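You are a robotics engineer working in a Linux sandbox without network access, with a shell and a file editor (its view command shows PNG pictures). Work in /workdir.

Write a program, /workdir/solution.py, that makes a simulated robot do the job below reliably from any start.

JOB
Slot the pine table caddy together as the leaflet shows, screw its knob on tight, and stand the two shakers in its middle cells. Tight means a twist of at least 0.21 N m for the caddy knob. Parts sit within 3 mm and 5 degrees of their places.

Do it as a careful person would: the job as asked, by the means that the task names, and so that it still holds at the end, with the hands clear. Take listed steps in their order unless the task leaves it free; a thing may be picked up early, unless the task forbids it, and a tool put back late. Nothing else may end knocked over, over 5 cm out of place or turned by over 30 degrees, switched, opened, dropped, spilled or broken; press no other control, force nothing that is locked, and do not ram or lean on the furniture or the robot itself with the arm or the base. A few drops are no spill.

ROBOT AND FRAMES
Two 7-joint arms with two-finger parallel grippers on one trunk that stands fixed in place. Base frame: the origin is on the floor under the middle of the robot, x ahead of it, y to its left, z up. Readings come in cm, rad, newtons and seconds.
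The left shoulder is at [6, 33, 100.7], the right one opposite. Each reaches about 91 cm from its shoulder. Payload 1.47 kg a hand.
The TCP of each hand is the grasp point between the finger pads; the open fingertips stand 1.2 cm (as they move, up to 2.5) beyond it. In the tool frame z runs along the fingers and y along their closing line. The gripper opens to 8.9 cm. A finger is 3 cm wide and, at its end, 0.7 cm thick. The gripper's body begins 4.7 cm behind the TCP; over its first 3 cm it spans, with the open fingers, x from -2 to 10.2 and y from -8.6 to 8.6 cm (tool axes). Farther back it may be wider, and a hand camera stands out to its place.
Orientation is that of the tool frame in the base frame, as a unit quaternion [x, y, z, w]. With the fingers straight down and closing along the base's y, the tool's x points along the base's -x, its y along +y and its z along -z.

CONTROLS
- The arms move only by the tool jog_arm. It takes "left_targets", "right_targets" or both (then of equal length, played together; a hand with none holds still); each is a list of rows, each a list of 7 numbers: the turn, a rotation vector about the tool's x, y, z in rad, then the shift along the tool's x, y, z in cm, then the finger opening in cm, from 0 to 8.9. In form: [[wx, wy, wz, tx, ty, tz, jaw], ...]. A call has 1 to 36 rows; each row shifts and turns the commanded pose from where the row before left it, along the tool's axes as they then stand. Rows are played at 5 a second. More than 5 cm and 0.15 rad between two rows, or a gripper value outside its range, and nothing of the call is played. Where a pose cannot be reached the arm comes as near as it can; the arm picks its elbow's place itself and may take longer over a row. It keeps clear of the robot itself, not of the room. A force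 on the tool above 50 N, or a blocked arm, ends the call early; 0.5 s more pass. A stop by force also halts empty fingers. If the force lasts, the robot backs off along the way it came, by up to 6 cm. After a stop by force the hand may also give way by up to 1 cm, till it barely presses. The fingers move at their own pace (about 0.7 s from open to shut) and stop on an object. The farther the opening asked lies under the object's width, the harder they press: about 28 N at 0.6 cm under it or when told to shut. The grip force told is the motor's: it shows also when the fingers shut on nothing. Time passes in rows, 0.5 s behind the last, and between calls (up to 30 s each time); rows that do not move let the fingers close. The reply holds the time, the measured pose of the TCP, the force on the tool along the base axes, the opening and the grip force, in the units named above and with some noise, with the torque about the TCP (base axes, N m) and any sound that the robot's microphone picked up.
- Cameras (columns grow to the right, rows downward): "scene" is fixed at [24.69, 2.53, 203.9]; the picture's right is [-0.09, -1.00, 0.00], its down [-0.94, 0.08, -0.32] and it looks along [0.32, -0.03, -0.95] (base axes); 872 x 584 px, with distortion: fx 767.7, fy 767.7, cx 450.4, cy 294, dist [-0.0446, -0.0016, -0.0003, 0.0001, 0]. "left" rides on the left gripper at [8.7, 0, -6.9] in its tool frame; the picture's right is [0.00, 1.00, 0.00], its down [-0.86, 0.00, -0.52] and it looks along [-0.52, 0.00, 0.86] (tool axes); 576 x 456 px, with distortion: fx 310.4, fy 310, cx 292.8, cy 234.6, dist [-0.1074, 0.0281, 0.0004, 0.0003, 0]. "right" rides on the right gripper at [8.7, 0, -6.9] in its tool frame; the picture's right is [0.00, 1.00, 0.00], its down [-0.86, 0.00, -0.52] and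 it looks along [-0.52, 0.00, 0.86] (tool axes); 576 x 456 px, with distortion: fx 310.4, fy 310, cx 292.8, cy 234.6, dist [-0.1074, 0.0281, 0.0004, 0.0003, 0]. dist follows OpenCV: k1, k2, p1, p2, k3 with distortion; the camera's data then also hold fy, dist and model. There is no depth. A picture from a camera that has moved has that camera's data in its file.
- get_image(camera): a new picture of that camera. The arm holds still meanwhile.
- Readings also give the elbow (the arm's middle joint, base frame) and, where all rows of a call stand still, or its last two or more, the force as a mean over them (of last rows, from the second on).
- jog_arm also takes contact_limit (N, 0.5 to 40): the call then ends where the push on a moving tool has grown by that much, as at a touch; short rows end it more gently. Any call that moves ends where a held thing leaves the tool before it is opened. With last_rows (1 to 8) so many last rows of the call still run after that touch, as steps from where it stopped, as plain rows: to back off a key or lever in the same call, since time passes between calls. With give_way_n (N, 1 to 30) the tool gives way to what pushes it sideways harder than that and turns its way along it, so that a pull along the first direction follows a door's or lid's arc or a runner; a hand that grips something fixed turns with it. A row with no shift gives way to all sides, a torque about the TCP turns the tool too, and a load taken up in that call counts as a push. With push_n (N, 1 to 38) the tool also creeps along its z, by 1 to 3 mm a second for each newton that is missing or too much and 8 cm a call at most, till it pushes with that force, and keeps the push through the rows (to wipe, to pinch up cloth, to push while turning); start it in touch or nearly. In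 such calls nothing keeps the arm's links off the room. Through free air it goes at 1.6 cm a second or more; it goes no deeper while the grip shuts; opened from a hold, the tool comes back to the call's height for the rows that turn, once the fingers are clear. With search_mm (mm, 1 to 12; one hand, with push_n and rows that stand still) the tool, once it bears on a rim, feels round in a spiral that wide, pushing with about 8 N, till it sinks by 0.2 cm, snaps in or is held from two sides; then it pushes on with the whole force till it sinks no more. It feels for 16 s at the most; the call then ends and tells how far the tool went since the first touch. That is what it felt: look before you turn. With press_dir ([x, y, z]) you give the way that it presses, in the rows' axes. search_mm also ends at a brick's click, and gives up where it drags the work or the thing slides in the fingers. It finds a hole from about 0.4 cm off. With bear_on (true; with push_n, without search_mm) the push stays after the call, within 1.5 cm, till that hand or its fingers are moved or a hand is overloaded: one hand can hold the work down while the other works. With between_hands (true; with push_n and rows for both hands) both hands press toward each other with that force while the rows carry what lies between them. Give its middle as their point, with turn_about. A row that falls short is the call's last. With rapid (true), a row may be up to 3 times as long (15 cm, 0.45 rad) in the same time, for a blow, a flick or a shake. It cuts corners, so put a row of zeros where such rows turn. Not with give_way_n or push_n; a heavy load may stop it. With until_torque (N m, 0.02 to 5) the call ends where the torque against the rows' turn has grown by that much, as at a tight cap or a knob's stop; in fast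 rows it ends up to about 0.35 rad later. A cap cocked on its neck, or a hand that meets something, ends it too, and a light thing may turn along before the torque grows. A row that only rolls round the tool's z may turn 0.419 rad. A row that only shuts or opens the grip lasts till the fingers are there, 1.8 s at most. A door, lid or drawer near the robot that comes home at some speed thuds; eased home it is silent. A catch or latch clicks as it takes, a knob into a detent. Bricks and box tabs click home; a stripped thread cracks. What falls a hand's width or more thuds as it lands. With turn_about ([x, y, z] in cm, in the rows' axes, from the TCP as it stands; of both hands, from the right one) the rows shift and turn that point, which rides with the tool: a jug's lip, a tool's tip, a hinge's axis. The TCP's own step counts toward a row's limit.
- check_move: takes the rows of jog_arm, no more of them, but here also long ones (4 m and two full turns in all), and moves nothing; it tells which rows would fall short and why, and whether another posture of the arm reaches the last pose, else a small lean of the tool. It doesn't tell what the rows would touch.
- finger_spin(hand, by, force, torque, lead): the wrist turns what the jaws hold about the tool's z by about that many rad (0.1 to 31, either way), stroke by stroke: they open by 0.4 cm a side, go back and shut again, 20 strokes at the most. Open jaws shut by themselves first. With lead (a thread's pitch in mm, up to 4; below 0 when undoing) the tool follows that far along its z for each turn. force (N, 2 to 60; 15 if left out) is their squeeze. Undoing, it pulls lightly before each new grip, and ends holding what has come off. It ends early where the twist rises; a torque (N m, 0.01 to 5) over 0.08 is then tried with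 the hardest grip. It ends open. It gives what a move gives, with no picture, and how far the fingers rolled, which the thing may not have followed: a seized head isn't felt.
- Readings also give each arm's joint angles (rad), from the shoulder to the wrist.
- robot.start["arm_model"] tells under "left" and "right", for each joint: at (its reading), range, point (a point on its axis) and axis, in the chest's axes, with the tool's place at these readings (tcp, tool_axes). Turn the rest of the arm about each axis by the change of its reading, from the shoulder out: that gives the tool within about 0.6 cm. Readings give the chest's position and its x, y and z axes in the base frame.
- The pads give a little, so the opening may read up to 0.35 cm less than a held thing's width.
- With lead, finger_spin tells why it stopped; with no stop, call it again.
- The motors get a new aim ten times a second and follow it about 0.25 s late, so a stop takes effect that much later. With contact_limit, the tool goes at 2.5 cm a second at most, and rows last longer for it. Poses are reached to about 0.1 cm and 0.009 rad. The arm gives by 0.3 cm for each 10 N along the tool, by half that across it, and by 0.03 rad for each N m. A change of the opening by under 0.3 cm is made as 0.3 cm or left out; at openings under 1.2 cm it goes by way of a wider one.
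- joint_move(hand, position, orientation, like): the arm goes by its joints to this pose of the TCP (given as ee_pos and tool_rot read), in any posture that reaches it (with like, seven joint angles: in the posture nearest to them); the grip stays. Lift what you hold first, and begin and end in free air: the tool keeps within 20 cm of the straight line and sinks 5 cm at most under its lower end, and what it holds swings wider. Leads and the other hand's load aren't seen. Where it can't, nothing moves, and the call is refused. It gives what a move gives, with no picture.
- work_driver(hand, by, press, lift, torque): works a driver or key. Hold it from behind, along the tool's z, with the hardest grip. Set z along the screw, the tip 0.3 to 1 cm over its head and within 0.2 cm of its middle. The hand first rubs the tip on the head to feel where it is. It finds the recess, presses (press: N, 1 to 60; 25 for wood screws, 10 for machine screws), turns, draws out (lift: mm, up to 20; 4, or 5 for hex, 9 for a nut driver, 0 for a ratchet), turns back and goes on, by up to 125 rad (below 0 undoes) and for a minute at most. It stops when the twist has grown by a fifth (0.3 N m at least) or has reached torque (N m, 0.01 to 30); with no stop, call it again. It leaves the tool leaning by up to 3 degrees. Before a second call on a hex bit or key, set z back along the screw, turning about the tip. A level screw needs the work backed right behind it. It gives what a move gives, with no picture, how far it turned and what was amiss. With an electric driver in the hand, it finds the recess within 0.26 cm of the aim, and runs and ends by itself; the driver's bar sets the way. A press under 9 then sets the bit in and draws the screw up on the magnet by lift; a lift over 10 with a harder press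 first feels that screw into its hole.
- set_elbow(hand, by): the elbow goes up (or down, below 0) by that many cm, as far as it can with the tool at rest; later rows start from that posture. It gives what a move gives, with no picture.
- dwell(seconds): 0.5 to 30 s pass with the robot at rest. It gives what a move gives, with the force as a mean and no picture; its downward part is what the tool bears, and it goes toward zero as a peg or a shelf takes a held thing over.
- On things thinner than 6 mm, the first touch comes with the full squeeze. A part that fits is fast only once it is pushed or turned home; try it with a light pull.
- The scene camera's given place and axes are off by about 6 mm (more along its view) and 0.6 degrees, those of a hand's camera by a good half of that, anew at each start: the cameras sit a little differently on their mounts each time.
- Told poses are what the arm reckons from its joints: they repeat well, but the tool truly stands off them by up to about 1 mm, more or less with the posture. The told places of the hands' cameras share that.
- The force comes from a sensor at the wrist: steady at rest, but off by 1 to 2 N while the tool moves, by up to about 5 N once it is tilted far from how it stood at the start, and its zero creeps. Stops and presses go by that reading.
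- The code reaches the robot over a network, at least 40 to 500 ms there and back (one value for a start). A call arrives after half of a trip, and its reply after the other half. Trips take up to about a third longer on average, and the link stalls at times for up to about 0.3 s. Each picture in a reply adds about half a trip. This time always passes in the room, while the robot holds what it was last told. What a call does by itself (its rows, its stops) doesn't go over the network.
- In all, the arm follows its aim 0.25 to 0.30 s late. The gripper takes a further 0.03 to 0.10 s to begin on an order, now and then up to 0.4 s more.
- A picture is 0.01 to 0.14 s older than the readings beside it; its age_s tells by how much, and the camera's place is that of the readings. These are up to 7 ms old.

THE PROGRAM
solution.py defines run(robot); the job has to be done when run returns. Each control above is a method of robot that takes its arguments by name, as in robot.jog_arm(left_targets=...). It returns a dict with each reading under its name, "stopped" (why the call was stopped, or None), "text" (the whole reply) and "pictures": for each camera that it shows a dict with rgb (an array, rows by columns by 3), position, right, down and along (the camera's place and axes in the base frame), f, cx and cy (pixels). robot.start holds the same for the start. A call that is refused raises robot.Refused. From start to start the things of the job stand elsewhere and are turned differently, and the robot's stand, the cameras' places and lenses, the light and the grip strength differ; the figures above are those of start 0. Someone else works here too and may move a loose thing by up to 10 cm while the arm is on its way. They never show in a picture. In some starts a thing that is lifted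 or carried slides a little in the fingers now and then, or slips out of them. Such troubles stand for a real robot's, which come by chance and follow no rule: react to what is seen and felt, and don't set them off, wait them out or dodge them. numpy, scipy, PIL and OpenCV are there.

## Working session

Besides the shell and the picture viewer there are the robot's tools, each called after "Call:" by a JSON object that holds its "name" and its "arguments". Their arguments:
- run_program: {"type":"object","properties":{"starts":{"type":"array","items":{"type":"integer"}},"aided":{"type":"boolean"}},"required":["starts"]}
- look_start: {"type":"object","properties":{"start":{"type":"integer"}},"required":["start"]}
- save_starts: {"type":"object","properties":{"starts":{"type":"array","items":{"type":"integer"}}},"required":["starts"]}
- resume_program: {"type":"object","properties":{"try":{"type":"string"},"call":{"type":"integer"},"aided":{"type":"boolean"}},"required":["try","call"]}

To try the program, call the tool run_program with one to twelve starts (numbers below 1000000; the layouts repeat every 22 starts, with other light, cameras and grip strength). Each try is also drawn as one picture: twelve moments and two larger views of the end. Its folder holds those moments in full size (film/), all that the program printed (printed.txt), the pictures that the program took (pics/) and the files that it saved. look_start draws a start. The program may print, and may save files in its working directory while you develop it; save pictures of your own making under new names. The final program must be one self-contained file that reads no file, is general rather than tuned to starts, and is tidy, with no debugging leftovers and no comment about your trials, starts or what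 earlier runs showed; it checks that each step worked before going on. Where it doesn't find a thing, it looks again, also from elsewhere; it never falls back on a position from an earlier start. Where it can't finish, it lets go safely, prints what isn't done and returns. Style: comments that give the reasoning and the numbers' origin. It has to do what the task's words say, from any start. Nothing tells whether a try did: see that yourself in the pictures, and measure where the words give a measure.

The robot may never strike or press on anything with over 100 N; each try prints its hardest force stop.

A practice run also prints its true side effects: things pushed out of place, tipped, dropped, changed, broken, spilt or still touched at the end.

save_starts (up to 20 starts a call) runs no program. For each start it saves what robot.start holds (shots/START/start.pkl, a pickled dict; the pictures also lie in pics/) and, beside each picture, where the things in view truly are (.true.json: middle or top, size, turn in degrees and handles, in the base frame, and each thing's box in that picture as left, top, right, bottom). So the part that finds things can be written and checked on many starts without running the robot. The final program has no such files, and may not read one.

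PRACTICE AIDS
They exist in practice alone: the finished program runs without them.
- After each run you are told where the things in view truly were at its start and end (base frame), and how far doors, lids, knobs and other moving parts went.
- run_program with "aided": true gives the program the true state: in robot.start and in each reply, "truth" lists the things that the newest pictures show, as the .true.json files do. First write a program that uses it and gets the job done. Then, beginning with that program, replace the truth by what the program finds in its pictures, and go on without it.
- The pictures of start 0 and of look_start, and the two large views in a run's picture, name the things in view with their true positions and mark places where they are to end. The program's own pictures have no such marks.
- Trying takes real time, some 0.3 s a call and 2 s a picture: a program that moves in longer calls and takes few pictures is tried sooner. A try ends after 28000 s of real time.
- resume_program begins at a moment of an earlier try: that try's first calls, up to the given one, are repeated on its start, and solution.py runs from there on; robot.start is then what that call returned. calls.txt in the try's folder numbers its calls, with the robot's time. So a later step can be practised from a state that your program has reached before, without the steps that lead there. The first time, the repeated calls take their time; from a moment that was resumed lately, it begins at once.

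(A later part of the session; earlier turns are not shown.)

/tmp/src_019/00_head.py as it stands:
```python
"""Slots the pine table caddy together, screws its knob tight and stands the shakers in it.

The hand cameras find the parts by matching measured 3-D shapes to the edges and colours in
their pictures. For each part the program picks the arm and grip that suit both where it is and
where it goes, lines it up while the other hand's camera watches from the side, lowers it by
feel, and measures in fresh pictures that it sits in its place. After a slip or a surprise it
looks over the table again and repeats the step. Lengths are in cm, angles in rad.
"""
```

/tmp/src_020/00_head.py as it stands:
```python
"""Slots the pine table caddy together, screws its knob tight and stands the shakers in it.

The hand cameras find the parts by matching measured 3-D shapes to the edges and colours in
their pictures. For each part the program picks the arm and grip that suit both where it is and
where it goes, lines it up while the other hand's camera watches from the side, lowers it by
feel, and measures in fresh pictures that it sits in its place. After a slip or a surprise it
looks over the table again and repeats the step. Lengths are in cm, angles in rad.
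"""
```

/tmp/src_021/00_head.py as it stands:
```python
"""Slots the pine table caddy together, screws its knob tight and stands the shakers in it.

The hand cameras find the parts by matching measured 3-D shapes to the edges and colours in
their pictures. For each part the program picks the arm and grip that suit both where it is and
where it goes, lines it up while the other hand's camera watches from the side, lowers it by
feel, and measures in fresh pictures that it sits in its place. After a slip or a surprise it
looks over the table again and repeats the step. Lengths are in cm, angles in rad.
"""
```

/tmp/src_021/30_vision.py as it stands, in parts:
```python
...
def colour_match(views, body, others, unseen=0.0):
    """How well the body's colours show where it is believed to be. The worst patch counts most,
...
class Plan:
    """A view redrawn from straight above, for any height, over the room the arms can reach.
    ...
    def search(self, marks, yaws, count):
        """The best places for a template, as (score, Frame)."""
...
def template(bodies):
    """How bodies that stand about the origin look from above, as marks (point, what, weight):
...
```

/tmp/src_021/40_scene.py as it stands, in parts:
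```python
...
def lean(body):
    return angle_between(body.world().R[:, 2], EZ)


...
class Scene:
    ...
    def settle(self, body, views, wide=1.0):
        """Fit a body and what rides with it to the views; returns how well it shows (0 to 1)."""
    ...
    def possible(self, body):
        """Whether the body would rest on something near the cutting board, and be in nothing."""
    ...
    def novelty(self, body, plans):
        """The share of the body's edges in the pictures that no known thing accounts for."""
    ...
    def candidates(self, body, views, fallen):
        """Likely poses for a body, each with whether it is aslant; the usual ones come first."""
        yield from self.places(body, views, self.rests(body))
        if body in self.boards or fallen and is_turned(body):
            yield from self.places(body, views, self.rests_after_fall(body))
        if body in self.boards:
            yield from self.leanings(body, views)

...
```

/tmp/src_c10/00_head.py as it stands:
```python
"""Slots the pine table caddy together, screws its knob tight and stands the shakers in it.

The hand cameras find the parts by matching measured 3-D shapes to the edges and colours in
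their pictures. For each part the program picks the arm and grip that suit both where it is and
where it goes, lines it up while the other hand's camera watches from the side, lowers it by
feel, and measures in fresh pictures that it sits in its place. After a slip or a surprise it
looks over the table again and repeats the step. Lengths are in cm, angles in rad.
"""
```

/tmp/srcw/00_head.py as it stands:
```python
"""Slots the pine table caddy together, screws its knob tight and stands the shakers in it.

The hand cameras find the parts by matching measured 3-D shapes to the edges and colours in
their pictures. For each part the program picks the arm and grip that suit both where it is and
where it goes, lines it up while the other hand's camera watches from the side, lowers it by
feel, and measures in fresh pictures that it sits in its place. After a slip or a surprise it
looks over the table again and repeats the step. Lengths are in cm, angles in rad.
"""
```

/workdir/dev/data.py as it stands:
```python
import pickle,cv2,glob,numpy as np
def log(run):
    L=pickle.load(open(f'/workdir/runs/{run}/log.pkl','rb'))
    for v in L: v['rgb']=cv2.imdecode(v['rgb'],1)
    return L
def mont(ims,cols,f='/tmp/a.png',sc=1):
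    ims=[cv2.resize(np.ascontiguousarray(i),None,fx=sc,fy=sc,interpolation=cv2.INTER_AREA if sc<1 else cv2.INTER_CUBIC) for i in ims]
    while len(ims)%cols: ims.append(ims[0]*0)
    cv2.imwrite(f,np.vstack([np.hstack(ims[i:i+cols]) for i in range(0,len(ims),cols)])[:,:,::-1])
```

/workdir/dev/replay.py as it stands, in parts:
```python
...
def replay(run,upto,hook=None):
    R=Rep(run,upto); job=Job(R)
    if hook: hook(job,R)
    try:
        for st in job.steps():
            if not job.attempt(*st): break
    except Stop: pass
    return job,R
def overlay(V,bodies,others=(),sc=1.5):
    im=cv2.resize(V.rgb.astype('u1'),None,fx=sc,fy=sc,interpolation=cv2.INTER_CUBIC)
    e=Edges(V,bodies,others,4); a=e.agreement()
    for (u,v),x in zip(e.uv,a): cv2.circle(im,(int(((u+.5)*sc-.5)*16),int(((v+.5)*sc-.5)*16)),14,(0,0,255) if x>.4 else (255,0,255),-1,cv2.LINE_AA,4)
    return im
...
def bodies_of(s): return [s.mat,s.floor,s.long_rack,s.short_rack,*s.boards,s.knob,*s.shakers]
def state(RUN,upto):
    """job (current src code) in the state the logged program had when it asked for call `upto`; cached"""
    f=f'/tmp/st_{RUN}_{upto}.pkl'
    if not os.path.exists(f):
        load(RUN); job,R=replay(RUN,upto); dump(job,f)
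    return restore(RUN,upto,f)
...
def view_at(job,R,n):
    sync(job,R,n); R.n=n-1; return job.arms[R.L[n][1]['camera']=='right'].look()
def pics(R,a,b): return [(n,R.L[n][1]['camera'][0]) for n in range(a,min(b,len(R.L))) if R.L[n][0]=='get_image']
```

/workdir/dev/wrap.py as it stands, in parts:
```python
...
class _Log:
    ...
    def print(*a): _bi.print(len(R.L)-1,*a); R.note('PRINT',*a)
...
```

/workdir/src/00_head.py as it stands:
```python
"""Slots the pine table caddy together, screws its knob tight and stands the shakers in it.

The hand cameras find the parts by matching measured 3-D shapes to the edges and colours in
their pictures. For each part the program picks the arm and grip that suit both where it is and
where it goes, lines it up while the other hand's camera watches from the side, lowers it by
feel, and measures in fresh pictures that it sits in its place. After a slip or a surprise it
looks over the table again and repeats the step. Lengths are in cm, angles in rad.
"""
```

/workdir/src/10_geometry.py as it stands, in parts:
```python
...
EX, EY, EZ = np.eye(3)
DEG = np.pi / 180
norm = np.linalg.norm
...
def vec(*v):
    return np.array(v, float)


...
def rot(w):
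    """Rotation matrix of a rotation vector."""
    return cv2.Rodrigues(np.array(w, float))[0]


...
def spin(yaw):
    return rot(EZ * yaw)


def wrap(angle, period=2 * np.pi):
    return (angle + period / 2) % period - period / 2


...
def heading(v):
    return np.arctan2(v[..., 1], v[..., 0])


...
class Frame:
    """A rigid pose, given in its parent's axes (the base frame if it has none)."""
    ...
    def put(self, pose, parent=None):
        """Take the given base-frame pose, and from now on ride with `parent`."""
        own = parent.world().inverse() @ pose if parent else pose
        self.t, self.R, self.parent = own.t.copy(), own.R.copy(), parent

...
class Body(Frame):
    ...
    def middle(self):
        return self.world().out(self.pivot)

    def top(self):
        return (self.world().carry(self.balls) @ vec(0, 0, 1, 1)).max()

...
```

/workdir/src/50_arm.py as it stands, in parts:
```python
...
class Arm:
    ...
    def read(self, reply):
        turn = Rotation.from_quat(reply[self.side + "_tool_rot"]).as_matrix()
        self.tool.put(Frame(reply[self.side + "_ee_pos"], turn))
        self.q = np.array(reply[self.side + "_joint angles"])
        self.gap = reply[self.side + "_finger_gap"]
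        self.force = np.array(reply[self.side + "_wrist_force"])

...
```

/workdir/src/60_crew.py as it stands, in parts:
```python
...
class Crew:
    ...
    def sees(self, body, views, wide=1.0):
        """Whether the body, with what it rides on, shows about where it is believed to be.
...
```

```bash
cd /workdir; cat src/80_job.py
```

```text
# ---------------------------------------------------------------- the job

ON_POST = 0.9       # how far the knob slides onto the post before the thread begins
PITCH = 0.1         # of that thread
TIGHT = 0.3         # N m: well over the 0.21 asked for, and under the 0.44 at which the pads slip
CELL_AT = 3.55      # a middle cell's centre, half way between middle rail and side rail
CADDY = [block(-12, 12, -8.5, 8.5, 0, 8.6)]


class Job(Handling):

    def __init__(self, robot):
        super().__init__(robot)
        self.site = None        # the room that the caddy will take up
        self.laid_at = None     # where its floor was laid

    # -- making room

    def choose_site(self):
        """Where on the cutting board the caddy is built: across the robot, between the racks,
        and near enough for the far rail, the last cross board and the far cell."""
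        scene, (left, right) = self.scene, self.arms
        loose = [scene.knob, *scene.shakers]
        ignore, options = [scene.mat, *scene.family(scene.floor), *loose], []
        for x, y in itertools.product(np.arange(-7.4, 4), np.arange(-12, 12.1, 0.5)):
            site = Body("site", CADDY, scene.mat.out((x, y, 0)), scene.mat.R @ spin(np.pi / 2))
            if scene.clearance(site.carry(site.balls), ignore) < 1.5:
                continue
            rail = Frame(site.out((0, -RAIL_AT, 8)), site.R @ tool_axes(np.pi, 30 * DEG))
            cross = Frame(site.out((10.2, 0, 13)), site.R @ tool_axes(-np.pi / 2, 35 * DEG))
            cell = Frame(site.out((0, -CELL_AT, 19.5)), tool_axes(0))
            spare = min(left.spare(rail), right.spare(cross), max(a.spare(cell) for a in self.arms))
            crowd = sum(self.in_the_way(b, site) for b in loose)
            options.append((min(spare, 1.5) + 0.1 * spare - 0.5 * crowd, site))
        if not options:
            raise Trouble("there is no room to build the caddy")
        self.site = max(options, key=lambda option: option[0])[1]

    @staticmethod
    def in_the_way(body, site, room=2.8):
        """Whether a loose thing is too near the caddy for the hands to work on either."""
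        balls = body.world().carry(body.balls)
        return (site.distance(balls[:, :3]) - balls[:, 3]).min() < room

    def spots(self, body, arms):
        """Free places on the cutting board or beside it, from where one of the arms can go on."""
        scene, options = self.scene, []
        ignore = [scene.mat, body]

        def spare(arm, point):
            return arm.spare(Frame(np.r_[point[:2], scene.top() + 13], tool_axes(0)))

        # The arm that brings the thing there has to reach the place as well.
        reach = min(-2, max(spare(arm, body.middle()) for arm in self.arms))
        carriers = ([arm for arm in self.arms if arm.held is body]
                    or [arm for arm in self.arms if spare(arm, body.middle()) >= reach])
        for x, y in itertools.product(np.arange(-13.5, 12, 1.5), np.arange(-49.5, 50, 1.5)):
            if 33.5 < abs(y) < 40:      # not on the cutting board's rim
                continue
            point = scene.mat.out((x, y, 0))
            point[2] = scene.support(point)
            # The knob is laid pointing away, so it can't roll toward the table's edge.
            pose = lying(body, 0).moved(point) if body is scene.knob else Frame(point)
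            if body is scene.knob and x < -11.5:
                continue
            body_balls = pose.carry(body.balls)
            room = min(scene.clearance(body_balls, ignore),
                       (self.site.distance(body_balls[:, :3]) - body_balls[:, 3]).min() - 2)
            if room > 1.2:
                least = min(max(spare(arm, point) for arm in group) for group in (arms, carriers))
                # Near the table's edges, what slipped or toppled could roll off.
                edge = 0.3 * max(-10 - x, 0) + 0.1 * max(abs(y) - 33, 0)
                edge *= 3 if body is scene.knob else 1
                cost = 0.6 * (4 - min(room, 4)) + 0.8 * (1.5 - min(least, 1.5)) + edge
                options.append((cost + 0.01 * norm(point - self.site.middle()), pose))
        goals = []
        for cost, pose in sorted(options, key=lambda option: option[0]):
            if all(norm(pose.t - goal.pose.t) > 2.9 for goal in goals) and len(goals) < 120:
                goals += [Goal(p, 1, cost) for p in turns(pose, 1 if body is scene.knob else 18)]
        # A knob that can only be held from above is stood on its foot instead.
        for goal in goals[:8] * (body is scene.knob):
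            point = goal.pose.out(body.pivot)
            upright = Frame(np.r_[point[:2], scene.support(point)])
            goals += [Goal(p, 1, goal.cost + 8) for p in turns(upright, 12)]
        return goals

    def put_aside(self, body, arms):
        if not self.set_down(body, lambda: self.spots(body, arms)):
            raise Trouble(f"there is no way to put the {body.name} aside")

    def make_room(self, body, room=1.5):
        """Put aside what would hinder the work on a body: what a hand still holds, what is at
        the caddy, and a standing shaker that the body has fallen against."""
        scene = self.scene
        fallen = not body.parent and (body.tipped or not stands(body))
        loose = sorted((*scene.shakers, scene.knob), key=lambda b: (not b.parent, not stands(b)))
        for other in loose:
            if other is body or other.home or any(arm.held is body for arm in self.arms):
                continue
            balls = body.world().carry(body.balls)
            room_to_body = (other.distance(balls[:, :3]) - balls[:, 3]).min()
            against = fallen and stands(other) and room_to_body < 1.2
            arms = self.arms if other is scene.knob else self.cell_arms()
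            if other.parent:
                self.put_aside(other, arms)
            elif against or self.in_the_way(other, self.site, room):
                # What can't be taken, as when the body lies on it, has to wait.
                if self.set_down(other, functools.partial(self.spots, other, arms)) and against:
                    self.doubtful.add(body)

    def cell_arms(self):
        """The arm that reaches straight down into the far cell best, as a list."""
        cell = Frame(self.site.world().out((0, -CELL_AT, 19.5)), tool_axes(0))
        return [max(self.arms, key=lambda arm: arm.spare(cell))]

    def place_floor(self):
        floor = self.scene.floor
        self.choose_site()
        # A bare floor is the same turned by half; its axes are then taken as those of the site.
        sites = turns(self.site, 1 if self.scene.family(floor)[1:] else 2)
        for _ in range(4):
            self.make_room(floor, 2.8)
            for site in sites:
                if not floor.parent and np.all(np.less(floor.apart(site), (0.8, 4 * DEG))):
                    floor.put(floor @ site.inverse() @ self.site)
                    self.site.put(floor.world(), floor)
                    self.laid_at = floor.world()
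                    return
            if not self.set_down(floor, lambda: [Goal(site, 1, 0) for site in sites]):
                raise Trouble("the caddy floor is out of reach")
        raise Trouble("the caddy floor doesn't stay in its place")

    def keep_floor(self):
        """Bring the floor back if it has been moved, since the far cell is at the end of the
        arms' reach. Once cross boards are in, the fingers can't get at the post."""
        floor = self.scene.floor
        moved = floor.parent or np.any(np.greater(floor.world().apart(self.laid_at), (2, 8 * DEG)))
        if moved and len(self.scene.family(floor)) <= 3:
            self.place_floor()

    # -- the leaflet's steps; seats are in the floor's axes (x to the left, y toward the robot)

    def place_board(self, boards, places, yaw, entry):
        """Slot one of some like boards in at one of the free places, at the first if it can be."""
        scene = self.scene
        if not any(arm.held in boards for arm in self.arms):
            self.keep_floor()
        used = [b for b in boards if b.parent is scene.floor]
        places = [p for p in places if all(norm(b.t - p) > 3 for b in used)]
        goals = [Goal(seat, entry, 5 * k) for k, place in enumerate(places[:2])
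                 for seat in turns(Frame(place, spin(yaw), scene.floor), 2)]
        # One in a hand comes first, then one that has fallen, then the nearest in the rack, which
        # has no others to pass over.
        boards = sorted((b for b in boards if b not in used), key=lambda b: (
            bool(b.home), b.parent is None, norm(b.middle() - scene.floor.middle())))
        for _ in range(3):
            for board in boards:
                self.make_room(board)
                if self.fit_in(board, goals):
                    # Another may have leaned on this one.
                    return self.doubtful.update(b for b in boards if b.parent is None)
                if board.tipped and self.in_the_way(board, self.site, 0.5):
                    break
            if boards[0].tipped:
                self.drag(boards[0])
        raise Trouble(f"the {boards[0].name} is out of reach")

    def place_side_rail(self):
        """The far one first; the tabs go 1 cm into the floor."""
        places = [(0, y, FLOOR_THICK - TAB) for y in (-RAIL_AT, RAIL_AT)]
        self.place_board(self.scene.side_rails, places, 0, TAB)

    def place_cross_board(self, k):
        """It meets the side rails 4.6 cm above the floor."""
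        self.place_board(self.scene.cross_boards, [(-CROSS_AT[k], 0, FLOOR_THICK)], np.pi / 2, 4.6)

    def place_middle_rail(self):
        self.place_board([self.scene.middle_rail], [(0, 0, FLOOR_THICK)], 0, POST_TOP - FLOOR_THICK)

    def bring(self, body, goals, arms, **options):
        """Fit a loose thing in; if no arm can do that in one go, by way of a place between."""
        if self.failures > 1 and any(arm.held is body for arm in self.arms):
            self.put_aside(body, arms)      # for a fresh grip
        for _ in range(3):
            self.make_room(body)
            if self.fit_in(body, goals, **options):
                return
            self.put_aside(body, arms)
        raise Trouble(f"the {body.name} is out of reach")

    def place_knob(self):
        seat = Frame(EZ * (POST_TOP - ON_POST), parent=self.scene.floor)
        self.bring(self.scene.knob, [Goal(p, ON_POST, 0) for p in turns(seat, 24)], self.arms)

    def place_shaker(self, k):
        """The far cell first, for the shaker that is nearer to the arm that can reach it."""
        scene, arms = self.scene, self.cell_arms() if k == 0 else self.arms
        free = [b for b in scene.shakers if not b.home]
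        seat = Frame((0, (-CELL_AT, CELL_AT)[k], FLOOR_THICK), parent=scene.floor)
        # One that is in a hand, or was left on the caddy, comes first.
        body = min(free, key=lambda b: (b.parent is None, not self.in_the_way(b, self.site),
                                        not stands(b), norm(b.middle() - arms[0].shoulder)))
        if not stands(body) and body.parent is None:
            self.make_room(body)
            self.put_aside(body, arms)
        # In the cell's middle the glass would graze the knob's bulb on its way down.
        self.bring(body, [Goal(p, 7.2, 0) for p in turns(seat, 36)], arms, aside=0.45)

    # -- screwing the knob on

    def holds(self, arm):
        """Grips on an arm's own side that keep the caddy from turning: the end of the outer cross
        board that sticks out toward the robot, or the end of the middle rail."""
        floor, s = self.scene.floor.world(), arm.sign
        for tilt in (45, 55, 70):
            for place, yaw, width, cost in (((10.2 * s, 10.0, 6.8), -90, 0.8, 0),
                                            ((9.6 * s, 0, 9.3), 90 + 90 * s, 1.4, 0.5)):
                pose = floor @ Frame(place, tool_axes(yaw * DEG, tilt * DEG))
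                yield Grip(pose, pose.t, width, width + 2.0, cost)

    def plan_screwing(self):
        """The turning arm, the other arm's grip, and the first and last yaw of a stroke."""
        scene, options = self.scene, []
        top = scene.knob.world().out(6.1 * EZ)
        arm = max(self.arms, key=lambda a: a.spare(Frame(top, tool_axes(0))))
        yaws = arm.azimuth(top) + np.arange(130, -131, -13) * DEG
        hands = [arm.balls(Frame(top, tool_axes(yaw)), gap=4.5) for yaw in yaws]
        for grip in self.holds(arm.other):
            cost = (grip.cost + arm.other.strain([grip.pose], 4)[0] + self.crowding(
                arm.other, grip.pose, (grip.width, grip.opening), scene.family(scene.floor)))
            holder = arm.other.balls(grip.pose, gap=grip.width)
            free = [between(hand, holder) > APART for hand in hands]
            groups = itertools.groupby(range(len(yaws)), free.__getitem__)
            runs = [list(run) for is_free, run in groups if is_free]
            run = max(runs, key=len, default=[])
            if len(run) > 8:
                options.append((cost - 0.1 * len(run), grip, yaws[run[0]], yaws[run[-1]]))
        cost, *choice = min(options, key=lambda option: option[0], default=[np.inf])
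        if cost == np.inf:
            raise Trouble("there is no way to hold the caddy while its knob is turned")
        return arm, *choice

    def hold_caddy(self, arm, grip):
        floor = self.scene.floor
        own = floor.world().inverse() @ grip.pose
        self.travel(arm, grip.pose.moved(6 * EZ), OPEN)
        if not self.sees(floor, [arm.look()]):
            raise Trouble("the caddy isn't where it was")
        pose = floor.world() @ own
        arm.jaw = grip.opening
        arm.go(pose.moved(5 * EZ))
        if arm.feel(pose, 6, 0.5, 0.2) > 0.3:
            raise Trouble("the holding hand met the caddy too soon")
        arm.set_jaw(0)
        if abs(arm.gap - grip.width) > 0.3:
            raise Trouble("the holding hand didn't get hold of the caddy")

    def stroke(self, arm, start, angle, step, **options):
        """Grip the knob, turn it by an angle, let go and turn back; returns (turned, stopped)."""
        arm.set_jaw(0)
        if not 2.6 < arm.gap < 3.4:
            self.lose(self.scene.knob)
            raise Trouble("the knob isn't between the fingers")
        count, before = int(np.ceil(abs(angle) / step)), arm.twist(arm.tool)
        row = vec(0, 0, 1, 0, 0, PITCH / (2 * np.pi)) * angle / count
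        stopped = arm.play([row] * count, **options)
        turned = before - arm.twist(arm.tool)
        arm.set_jaw(4.5)
        back = arm.twist(arm.tool) - arm.twist(start)
        count = int(np.ceil(abs(back) / 0.38)) or 1
        arm.play([vec(0, 0, back / count, 0, 0, 0)] * count + [np.zeros(6)])
        # The hand may have given way; put it over the post again, at the height it has come to.
        start = Frame(np.r_[start.t[:2], arm.tool.t[2]], start.R)
        if not arm.at(start, 0.08, DEG):
            arm.go(start)
        return turned, "torque" in stopped

    def tighten_knob(self):
        scene, knob = self.scene, self.scene.knob
        if not knob.home:
            self.place_knob()
        arm, grip, first, last = self.plan_screwing()
        self.withdraw(arm)
        self.hold_caddy(arm.other, grip)
        height = 6.1 + knob.t[2]
        hover = Frame(scene.floor.out(EZ * (height + 5)), tool_axes(first))
        self.travel(arm, arm.leaned(hover), OPEN)
        if not self.sees(scene.floor, [arm.look()]):
            raise Trouble("the caddy isn't where it was")
        start = Frame(scene.floor.out(EZ * height), tool_axes(first))
        arm.jaw = 5.0
        arm.go(arm.path(arm.tool.world(), start.moved(3 * EZ)))
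        if arm.feel(start, 6, 0.5, 0.2) > 0.3:
            raise Trouble("the turning hand met the knob too soon")
        # The thread is six turns long. A push sets it in; quick strokes end as the twist rises.
        total, stopped = self.stroke(arm, start, first - last, 0.3, push_n=5)
        while not stopped and total < 10 * 2 * np.pi:
            turned, stopped = self.stroke(arm, start, first - last, 0.36, until_torque=0.2)
            total += max(turned, 0.5)
        # The reading at rest relaxes, so tight means: a fresh grip meets that twist again at once.
        tight = False
        for _ in range(6 if stopped else 0):
            turned, stopped = self.stroke(arm, start, 1.5, 0.1, until_torque=TIGHT)
            tight = stopped and turned < 0.4
            if tight:
                break
        self.let_go_of_all()
        seat = Frame(EZ * (FLOOR_THICK + scene.middle_rail.high[2]), parent=scene.floor)
        knob.put(seat.world(), scene.floor)
        if not tight:
            raise Trouble("the knob doesn't get tight")
        if not self.verify(arm, knob, seat):
            raise Trouble("the knob doesn't sit on the middle rail")

    # -- the whole

    def steps(self):
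        partial = functools.partial
        return [("find the parts", self.survey),
                ("lay the caddy floor ready", self.place_floor),
                *[(f"slot in side rail {k + 1}", self.place_side_rail) for k in range(2)],
                *[(f"slot in cross board {k + 1}", partial(self.place_cross_board, k))
                  for k in range(4)],
                ("slot in the middle rail", self.place_middle_rail),
                ("put the knob on the post", self.place_knob),
                ("screw the knob tight", self.tighten_knob),
                *[(f"stand shaker {k + 1} in its cell", partial(self.place_shaker, k))
                  for k in range(2)]]

    def attempt(self, name, step):
        """Do a step; after trouble, get clear, take stock and try again."""
        self.failures, self.shunned = 0, []
        for count in range(7):
            try:
                if count and step != self.survey:
                    self.regroup()
                step()
                return True
            except Dropped as slip:
                self.lose(slip.body)
                print(f"{name}: {slip}")
            except Trouble as trouble:
                self.failures += 1
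                print(f"{name}: {trouble}")
        return False

    def finish(self):
        """Put back what is still held, and take the hands away."""
        for arm in self.arms:
            with contextlib.suppress(Trouble):
                if arm.held:
                    self.travel(arm, arm.leaned(arm.taken_at.moved(3.5 * EZ)))
                    arm.feel(arm.over_source(self.scene.top() - MAT_THICK - 0.5), 5, enough=0.8)
                    self.release(arm)
        with contextlib.suppress(Trouble):
            self.let_go_of_all()
            for arm in self.arms:
                self.withdraw(arm)


def run(robot):
    job = Job(robot)
    steps = job.steps()
    while steps and job.attempt(*steps[0]):
        steps.pop(0)
    job.finish()
    print("Not done: " + "; ".join(name for name, _ in steps) if steps else "The caddy is done.")
```

```bash
cd /workdir; cat dev/finds.py; cat dev/replay.py; ls /tmp/st_* | head -30; tail -30 runs/021_start90/printed.txt
```

```text
"""python dev/finds.py RUN:call ... : find the dropped thing in the logged pictures after a real drop"""
exec(open('/workdir/dev/replay.py').read())
for a in [a for a in sys.argv[1:] if ':' in a]:
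    RUN,n=a.split(':'); n=int(n)
    if not os.path.exists(f'/tmp/st_{RUN}_{n+1}.pkl'): print(a,'no state'); continue
    job,R=state(RUN,n+1); s=job.scene; P=[p for p,_ in pics(R,n,n+30)][:4]; views=[view_at(job,R,p) for p in P]
    b=[x for x in bodies_of(s) if x not in s.known][0]; s.missed[b]=[b.middle()]; m0=b.middle()
    for x in (s.floor,s.long_rack,s.short_rack):
        if x is not b: job.sees(x,views[:2])
    if 'v' in sys.argv:
        nov=s.novelty
        def novelty(b,p): v=nov(b,p); print('   ',b.middle(),'lean %.0f e %.2f nov %.2f unl %.2f'%(lean(b)/DEG,s.scores[b][0],v,s.unlikely(b)),b.tipped); return v
        s.novelty=novelty
    t0=time.time(); sc=s.find(b,views,True)
    ts=[t for p in P for t in (lambda x:x if isinstance(x,list) else sum([v if isinstance(v,list) else v.get('things',[]) for v in x.values()],[]))(R.L[p][2]['truth']) if (b.name.split()[-1] if is_turned(b) else b.name) in t['name']]
    t=min(ts,key=lambda t:norm(b.middle()-t['centre'])) if ts else None
    print(a,b.name,'lost',m0.round(0),'rank %.2f'%sc,'at',b.middle(),'lean %.0f'%(lean(b)/DEG),'true',t and (t['centre'],t['tilt']),'cpu %.0f'%(time.time()-t0),flush=True)
"""exec this; job,R=replay('016_start0',upto) runs the *current or logged* program on logged replies till call `upto` is asked for"""
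import sys,glob,pickle,os,time
os.environ['OMP_NUM_THREADS']=os.environ['OPENBLAS_NUM_THREADS']='1'
sys.path.insert(0,'/workdir/dev')
from data import mont
class Stop(BaseException): pass
class Rep:
    class Refused(Exception): pass
    def __init__(s,run,upto):
        s.L=pickle.load(open(glob.glob(f'/workdir/runs/{run}/log.pkl')[0],'rb')); s.n=0; s.upto=upto; s.start=s.un(s.L[0][2]); s.truth={}; s.dumps={}
    def un(s,d):
        import cv2
        d=dict(d); d['pictures']={k:dict(p,rgb=cv2.imdecode(p['rgb'],1)) for k,p in d['pictures'].items()}; return d
    def __getattr__(s,name):
        def call(**k):
            if s.n+1>=min(s.upto,len(s.L)) or s.L[s.n+1][0]!=name:
                f=sys._getframe(); s.stack={}
                while f: s.stack.setdefault(f.f_code.co_name,dict(f.f_locals)); f=f.f_back
                print('stop at',s.n+1,name); raise Stop
            if s.n+1 in s.dumps: s.dumps[s.n+1]()
            s.n+=1; r=s.L[s.n][2]
            if isinstance(r,str): raise s.Refused(r)
            if name=='get_image': s.seen=r.get('truth')
            return s.un(r)
        return call
def load(run=None):
    if run: exec(compile(open(f'/workdir/runs/{run}/solution.py').read().replace('# ---- DEV LOGGING','_=r"""').replace("_bi.print('time',R.t,'calls',len(R.L))",'"""'),'sol','exec'),globals())
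    else:
        for f in sorted(glob.glob('/workdir/src/[1-9]*.py')): exec(compile(open(f).read(),f,'exec'),globals())
    np.set_printoptions(precision=2,suppress=True,linewidth=170); cv2.setNumThreads(1)
def replay(run,upto,hook=None):
    R=Rep(run,upto); job=Job(R)
    if hook: hook(job,R)
    try:
        for st in job.steps():
            if not job.attempt(*st): break
    except Stop: pass
    return job,R
def overlay(V,bodies,others=(),sc=1.5):
    im=cv2.resize(V.rgb.astype('u1'),None,fx=sc,fy=sc,interpolation=cv2.INTER_CUBIC)
    e=Edges(V,bodies,others,4); a=e.agreement()
    for (u,v),x in zip(e.uv,a): cv2.circle(im,(int(((u+.5)*sc-.5)*16),int(((v+.5)*sc-.5)*16)),14,(0,0,255) if x>.4 else (255,0,255),-1,cv2.LINE_AA,4)
    return im
def true(R,name,near=None,n=None):
    n=n or R.n
    while n>0:
        r=R.L[n][2]
        if R.L[n][0]=='get_image':
            ts=r.get('truth') or []; ts=ts if isinstance(ts,list) else sum([v if isinstance(v,list) else v.get('things',[]) for v in ts.values()],[])
            ts=[t for t in ts if name in t['name']]
            if ts: return min(ts,key=lambda t:0 if near is None else norm(np.array(t['centre'])-near))
        n-=1
def bodies_of(s): return [s.mat,s.floor,s.long_rack,s.short_rack,*s.boards,s.knob,*s.shakers]
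def state(RUN,upto):
    """job (current src code) in the state the logged program had when it asked for call `upto`; cached"""
    f=f'/tmp/st_{RUN}_{upto}.pkl'
    if not os.path.exists(f):
        load(RUN); job,R=replay(RUN,upto); dump(job,f)
    return restore(RUN,upto,f)
def dump(job,f):
        B=bodies_of(job.scene); par=B+[a.pinch for a in job.arms]
        pickle.dump(([(b.world().t,b.world().R,par.index(b.parent) if b.parent else None,b.home and (b.home.t,b.home.R),b.play,b.tipped,b in job.scene.known) for b in B],[(a.mount.t,a.mount.R,a.pinch.t,a.pinch.R,a.held and B.index(a.held),a.jaw) for a in job.arms],job.site and (job.site.world().t,job.site.world().R)),open(f,'wb'))
def restore(RUN,upto,f):
    load(); R=Rep(RUN,99999); job=Job(R); R.n=upto-1; B=bodies_of(job.scene); par=B+[a.pinch for a in job.arms]; bs,arms,site=pickle.load(open(f,'rb')); sync(job,R,upto-1)
    for a,(t,Rm,pt,pR,h,jaw) in zip(job.arms,arms): a.mount.put(Frame(t,Rm)); a.pinch.t,a.pinch.R=pt,pR; a.held=h and B[h]; a.jaw=a.jaw_sent=jaw; a.taken_at=a.tool.world()
    for b,(t,Rm,p,home,play,tip,kn) in zip(B,bs): b.put(Frame(t,Rm),None if p is None else par[p]); b.home=home and Frame(*home); b.play=play; b.tipped=tip
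    job.scene.known=[b for b,x in zip(B,bs) if x[-1]]
    if site: job.site=Body('site',CADDY,*site)
    return job,R
def sync(job,R,n):
    while R.L[n][0]=='get_image' or isinstance(R.L[n][2],str): n-=1
    for a in job.arms: a.read(R.L[n][2])
def view_at(job,R,n):
    sync(job,R,n); R.n=n-1; return job.arms[R.L[n][1]['camera']=='right'].look()
def pics(R,a,b): return [(n,R.L[n][1]['camera'][0]) for n in range(a,min(b,len(R.L))) if R.L[n][0]=='get_image']
/tmp/st_017_start25_107.pkl
/tmp/st_017_start25_229.pkl
/tmp/st_017_start36_71.pkl
/tmp/st_017_start36_72.pkl
/tmp/st_017_start39_46.pkl
/tmp/st_018_start44_67.pkl
/tmp/st_018_start45_97.pkl
/tmp/st_018_start47_193.pkl
/tmp/st_018_start47_248.pkl
/tmp/st_018_start47_379.pkl
/tmp/st_018_start47_381.pkl
/tmp/st_018_start48_161.pkl
/tmp/st_018_start48_249.pkl
/tmp/st_018_start48_294.pkl
/tmp/st_018_start50_254.pkl
/tmp/st_018_start50_88.pkl
/tmp/st_018_start51_162.pkl
/tmp/st_018_start51_256.pkl
/tmp/st_018_start51_388.pkl
/tmp/st_018_start52_142.pkl
/tmp/st_018_start52_149.pkl
/tmp/st_018_start57_306.pkl
/tmp/st_018_start57_544.pkl
/tmp/st_018_start57_87.pkl
/tmp/st_018_start62_207.pkl
/tmp/st_018_start62_358.pkl
/tmp/st_019_start67_327.pkl
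/tmp/st_019_start69_127.pkl
/tmp/st_020_start83_142.pkl
/tmp/st_020_start89_406.pkl
0 INJECT [7, 12]
130 slot in side rail 1: the side rail stops 0.5 cm above its place
261 slot in cross board 4: the cross board slipped out of the fingers
464 stand shaker 2 in its cell: the shaker slipped out of the fingers
487 stand shaker 2 in its cell: there is no way to put the shaker aside
490 stand shaker 2 in its cell: there is no way to put the shaker aside
492 stand shaker 2 in its cell: there is no way to put the shaker aside
494 stand shaker 2 in its cell: there is no way to put the shaker aside
496 stand shaker 2 in its cell: there is no way to put the shaker aside
498 stand shaker 2 in its cell: there is no way to put the shaker aside
500 Not done: stand shaker 2 in its cell
time 954.8 calls 501
```

```bash
cd /workdir; timeout 500 python dev/finds.py 021_start90:464 v 2>&1 | tail -70
```

```text
    [64.99 31.11 77.14] lean 94 e 0.34 nov 0.14 unl 0.07 False
    [65.29 32.91 78.41] lean 95 e 0.37 nov 0.77 unl 0.08 False
Traceback (most recent call last):
  File "/workdir/dev/finds.py", line 15, in <module>
    ts=[t for p in P for t in (lambda x:x if isinstance(x,list) else sum([v if isinstance(v,list) else v.get('things',[]) for v in x.values()],[]))(R.L[p][2]['truth']) if (b.name.split()[-1] if is_turned(b) else b.name) in t['name']]
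                                                                                                                                                    ~~~~~~~~~^^^^^^^^^
KeyError: 'truth'
```

```bash
cd /workdir; cat > /tmp/l1.py <<'E'
exec(open('/workdir/src/00_head.py').read()); exec(open('/workdir/dev/replay.py').read())
RUN='021_start90'
job,R=state(RUN,465); s=job.scene
P=pics(R,464,500); print(P)
views=[view_at(job,R,p) for p,_ in P[:6]]
mont([v.rgb.astype('u1') for v in views],3,'/tmp/a.png',1)
E
python /tmp/l1.py; grep -n "truly\|shaker" runs/021_start90/*.txt | grep -v "^runs/021_start90/trace\|printed" | head
```

```text
[(468, 'l'), (470, 'r'), (472, 'r'), (474, 'r'), (476, 'l'), (479, 'l'), (483, 'l'), (485, 'r'), (487, 'l'), (489, 'l'), (490, 'r'), (491, 'l'), (492, 'r'), (493, 'l'), (494, 'r'), (495, 'l'), (496, 'r'), (497, 'l'), (498, 'r')]
```

View /tmp/a.png

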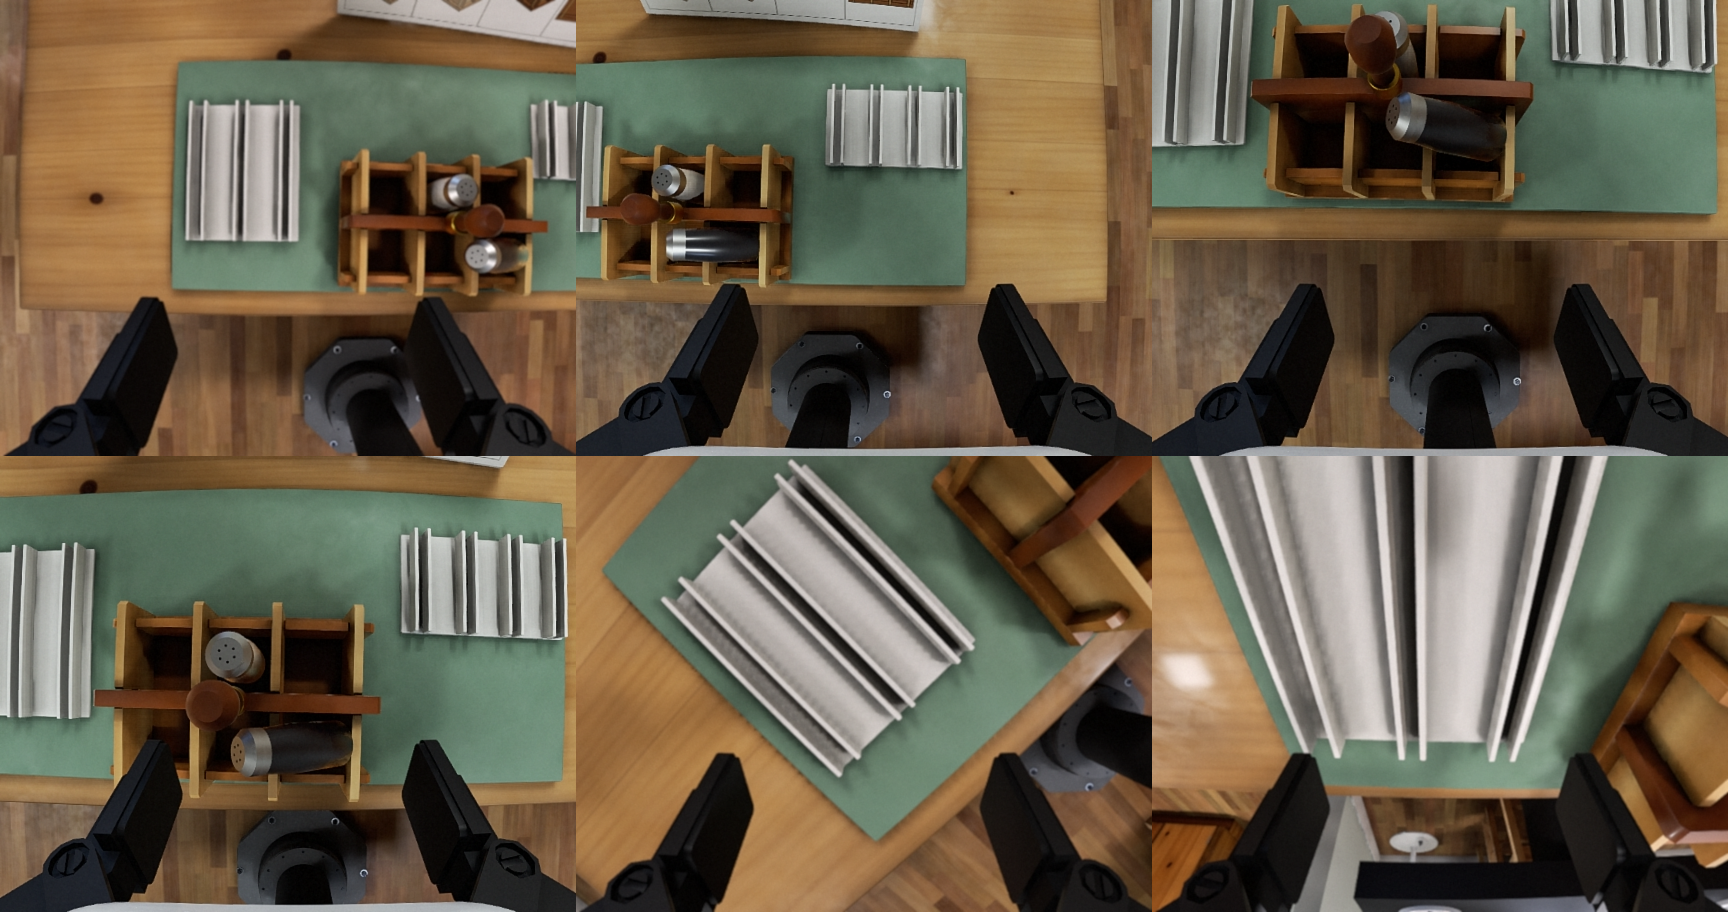

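```bash
cd /workdir; cat > /tmp/l1.py <<'E'
exec(open('/workdir/src/00_head.py').read()); exec(open('/workdir/dev/replay.py').read())
RUN='021_start90'
job,R=state(RUN,465); s=job.scene
P=pics(R,464,500)
views=[view_at(job,R,p) for p,_ in P[:4]]
b=[x for x in bodies_of(s) if x not in s.known][0]; s.missed[b]=[b.middle()]; print(b.name,b.middle(),s.top(),s.floor.t)
for x in (s.floor,s.long_rack,s.short_rack): print(x.name,job.sees(x,views[:2]))
plans=[Plan(v,s.known) for v in views]
for pose,b.tipped in s.candidates(b,views,True):
    b.put(pose); m0=b.middle(); l0=lean(b)/DEG
    sc=s.settle(b,views,1.2)
    print(m0,'%.0f'%l0,b.tipped,'->',b.middle(),'%.0f'%(lean(b)/DEG),'sc %.2f e %.2f col %.2f'%(sc,s.scores[b][0],colour_match(views,b,s.known)),s.possible(b),'nov %.2f'%s.novelty(b,plans))
E
python /tmp/l1.py
```

```text
shaker [57.85  3.56 91.  ] 74.66212709244465 [62.4   8.32 74.72]
caddy floor True
long rack True
short rack True
[48.8   4.   75.96] 92 False -> [48.37  3.38 75.25] 93 sc 0.12 e 0.23 col 0.38 True nov 1.00
[51.6   0.8  78.26] 0 False -> [51.73  1.34 78.47] 0 sc 0.01 e 0.12 col 0.18 True nov 0.71
[66.4  -8.   79.46] 0 False -> [66.33 -8.69 79.39] 0 sc 0.00 e 0.13 col 0.15 True nov 0.58
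[48.8  -3.6  75.96] 92 False -> [48.37 -3.24 75.28] 96 sc 0.08 e 0.22 col 0.32 True nov 1.00
[51.6   4.   78.26] 0 False -> [50.82  5.26 78.19] 0 sc 0.05 e 0.14 col 0.31 True nov 0.90
[59.2  22.4  79.46] 0 False -> [59.84 21.43 79.2 ] 0 sc 0.04 e 0.14 col 0.28 True nov 0.57
[48.8   1.6  75.96] 92 False -> [48.4   2.54 75.24] 94 sc 0.12 e 0.24 col 0.38 True nov 1.00
[ 47.6  -11.6   78.26] 0 False -> [ 48.07 -12.12  78.85] 0 sc 0.00 e 0.19 col 0.10 True nov 1.00
[ 66.8  -12.8   79.46] 0 False -> [ 66.51 -11.46  79.72] 0 sc 0.01 e 0.12 col 0.19 True nov 0.51
[65.2  31.2  75.96] 92 False -> [64.99 31.11 77.14] 94 sc 0.33 e 0.34 col 1.00 True nov 0.14
[ 66.8  -17.2   79.46] 0 False -> [ 65.98 -16.84  79.61] 0 sc 0.00 e 0.13 col 0.16 True nov 0.53
[58.8  10.4  78.66] 150 True -> [57.84  8.82 78.94] 151 sc 0.11 e 0.28 col 0.33 False nov 0.73
[49.6   3.6  77.86] 92 False -> [48.37  3.47 75.3 ] 90 sc 0.12 e 0.24 col 0.38 True nov 1.00
[58.8   8.4  78.66] 60 True -> [57.66  8.99 78.16] 53 sc 0.24 e 0.25 col 0.65 False nov 0.78
[58.8   4.   81.66] 150 True -> [59.17  5.02 82.41] 148 sc 0.08 e 0.27 col 0.29 False nov 0.59
[58.8   5.6  78.66] 30 True -> [57.76  5.71 77.15] 33 sc 0.29 e 0.30 col 0.93 False nov 0.71
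[58.8   8.   78.66] 120 True -> [57.64  7.4  77.36] 131 sc 0.23 e 0.24 col 0.85 False nov 0.71
[58.8   4.   81.66] 30 True -> [57.93  3.11 80.66] 39 sc 0.25 e 0.25 col 0.70 False nov 0.68
[64.4  32.   83.56] 92 False -> [65.29 32.91 78.41] 95 sc 0.36 e 0.37 col 1.00 True nov 0.77
[58.4   3.2  81.66] 120 True -> [59.19  3.38 81.12] 117 sc 0.22 e 0.32 col 0.47 False nov 0.70
[51.2   3.6  81.66] 60 True -> [51.08  3.9  82.38] 68 sc 0.10 e 0.20 col 0.39 False nov 0.80
[58.8   6.4  80.86] 0 False -> [58.86  6.26 81.04] 0 sc 0.29 e 0.29 col 0.84 False nov 0.76
[49.6   1.2  77.86] 92 False -> [48.4   2.56 75.23] 93 sc 0.12 e 0.25 col 0.37 True nov 1.00
[58.8   5.6  78.66] 150 True -> [59.5   6.34 79.3 ] 158 sc 0.27 e 0.28 col 0.84 False nov 0.62
[58.8   8.4  81.66] 150 True -> [59.56  8.97 82.02] 140 sc 0.09 e 0.29 col 0.30 False nov 0.44
[60.8   3.6  78.66] 120 True -> [60.03  1.89 78.08] 116 sc 0.23 e 0.37 col 0.45 False nov 0.69
[58.8   6.   78.66] 60 True -> [57.8   7.04 78.74] 58 sc 0.15 e 0.28 col 0.40 False nov 0.66
```

```bash
cd /workdir; cat > /tmp/l2.py <<'E'
exec(open('/workdir/src/00_head.py').read()); exec(open('/workdir/dev/replay.py').read())
RUN='021_start90'
job,R=state(RUN,465); s=job.scene
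P=pics(R,464,500)
views=[view_at(job,R,p) for p,_ in P[:4]]
b=[x for x in bodies_of(s) if x not in s.known][0]; s.missed[b]=[b.middle()]
for x in (s.floor,s.long_rack,s.short_rack): job.sees(x,views[:2])
plans=[Plan(v,s.known) for v in views]
Rm=spin(90*DEG)@rot(EY*50*DEG); b.put(Frame(vec(58.7,3.4,83.4)-Rm@b.pivot,Rm)); b.tipped=True
sc=s.settle(b,views,1.2); print(b.middle(),lean(b)/DEG,sc,s.scores[b],colour_match(views,b,s.known),s.possible(b),s.novelty(b,plans))
mont([overlay(v,[b],s.known) for v in views],2,'/tmp/a.png',1)
for tilt in (30,45,60,75):
  for z in (7,9):
    Rm=rot(EY*tilt*DEG); rest=Frame(EZ*(s.top()+z)-Rm@b.pivot,Rm); b.put(rest); T=template([b])
    out=[]
    for p in plans:
        h=p.search(T,np.arange(0,360,10)*DEG,25)
        k=[i for i,(sc,pl) in enumerate(h) if norm(pl.t[:2]-(58.7,3.4))<2.5 and abs(wrap(heading(pl.R[:,0])-90*DEG))<25*DEG]
        out.append('best %.2f'%h[0][0]+(' true #%d %.2f'%(k[0],h[k[0]][0]) if k else ' -'))
    print(tilt,z,out)
E
python /tmp/l2.py
```

```text
[58.8   3.3  83.41] 55.66516687368595 0.6200599492130542 (np.float64(0.6277530006921244), 806) 0.8831875 True 0.6675051189101477
30 7 ['best 0.67 true #14 0.58', 'best 0.68 -', 'best 0.62 true #0 0.62', 'best 0.62 true #0 0.62']
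30 9 ['best 0.66 true #14 0.56', 'best 0.66 -', 'best 0.64 true #0 0.64', 'best 0.60 true #0 0.60']
45 7 ['best 0.69 true #11 0.60', 'best 0.69 true #1 0.66', 'best 0.66 true #0 0.66', 'best 0.65 true #0 0.65']
45 9 ['best 0.68 true #9 0.59', 'best 0.67 true #2 0.63', 'best 0.63 true #0 0.63', 'best 0.62 true #0 0.62']
60 7 ['best 0.71 true #9 0.61', 'best 0.69 -', 'best 0.65 true #0 0.65', 'best 0.66 true #1 0.64']
60 9 ['best 0.72 true #8 0.62', 'best 0.69 true #2 0.64', 'best 0.65 true #0 0.65', 'best 0.61 true #3 0.58']
75 7 ['best 0.75 -', 'best 0.70 true #3 0.63', 'best 0.68 true #0 0.68', 'best 0.71 true #4 0.62']
75 9 ['best 0.74 -', 'best 0.70 true #2 0.65', 'best 0.62 true #0 0.62', 'best 0.65 true #4 0.57']
```

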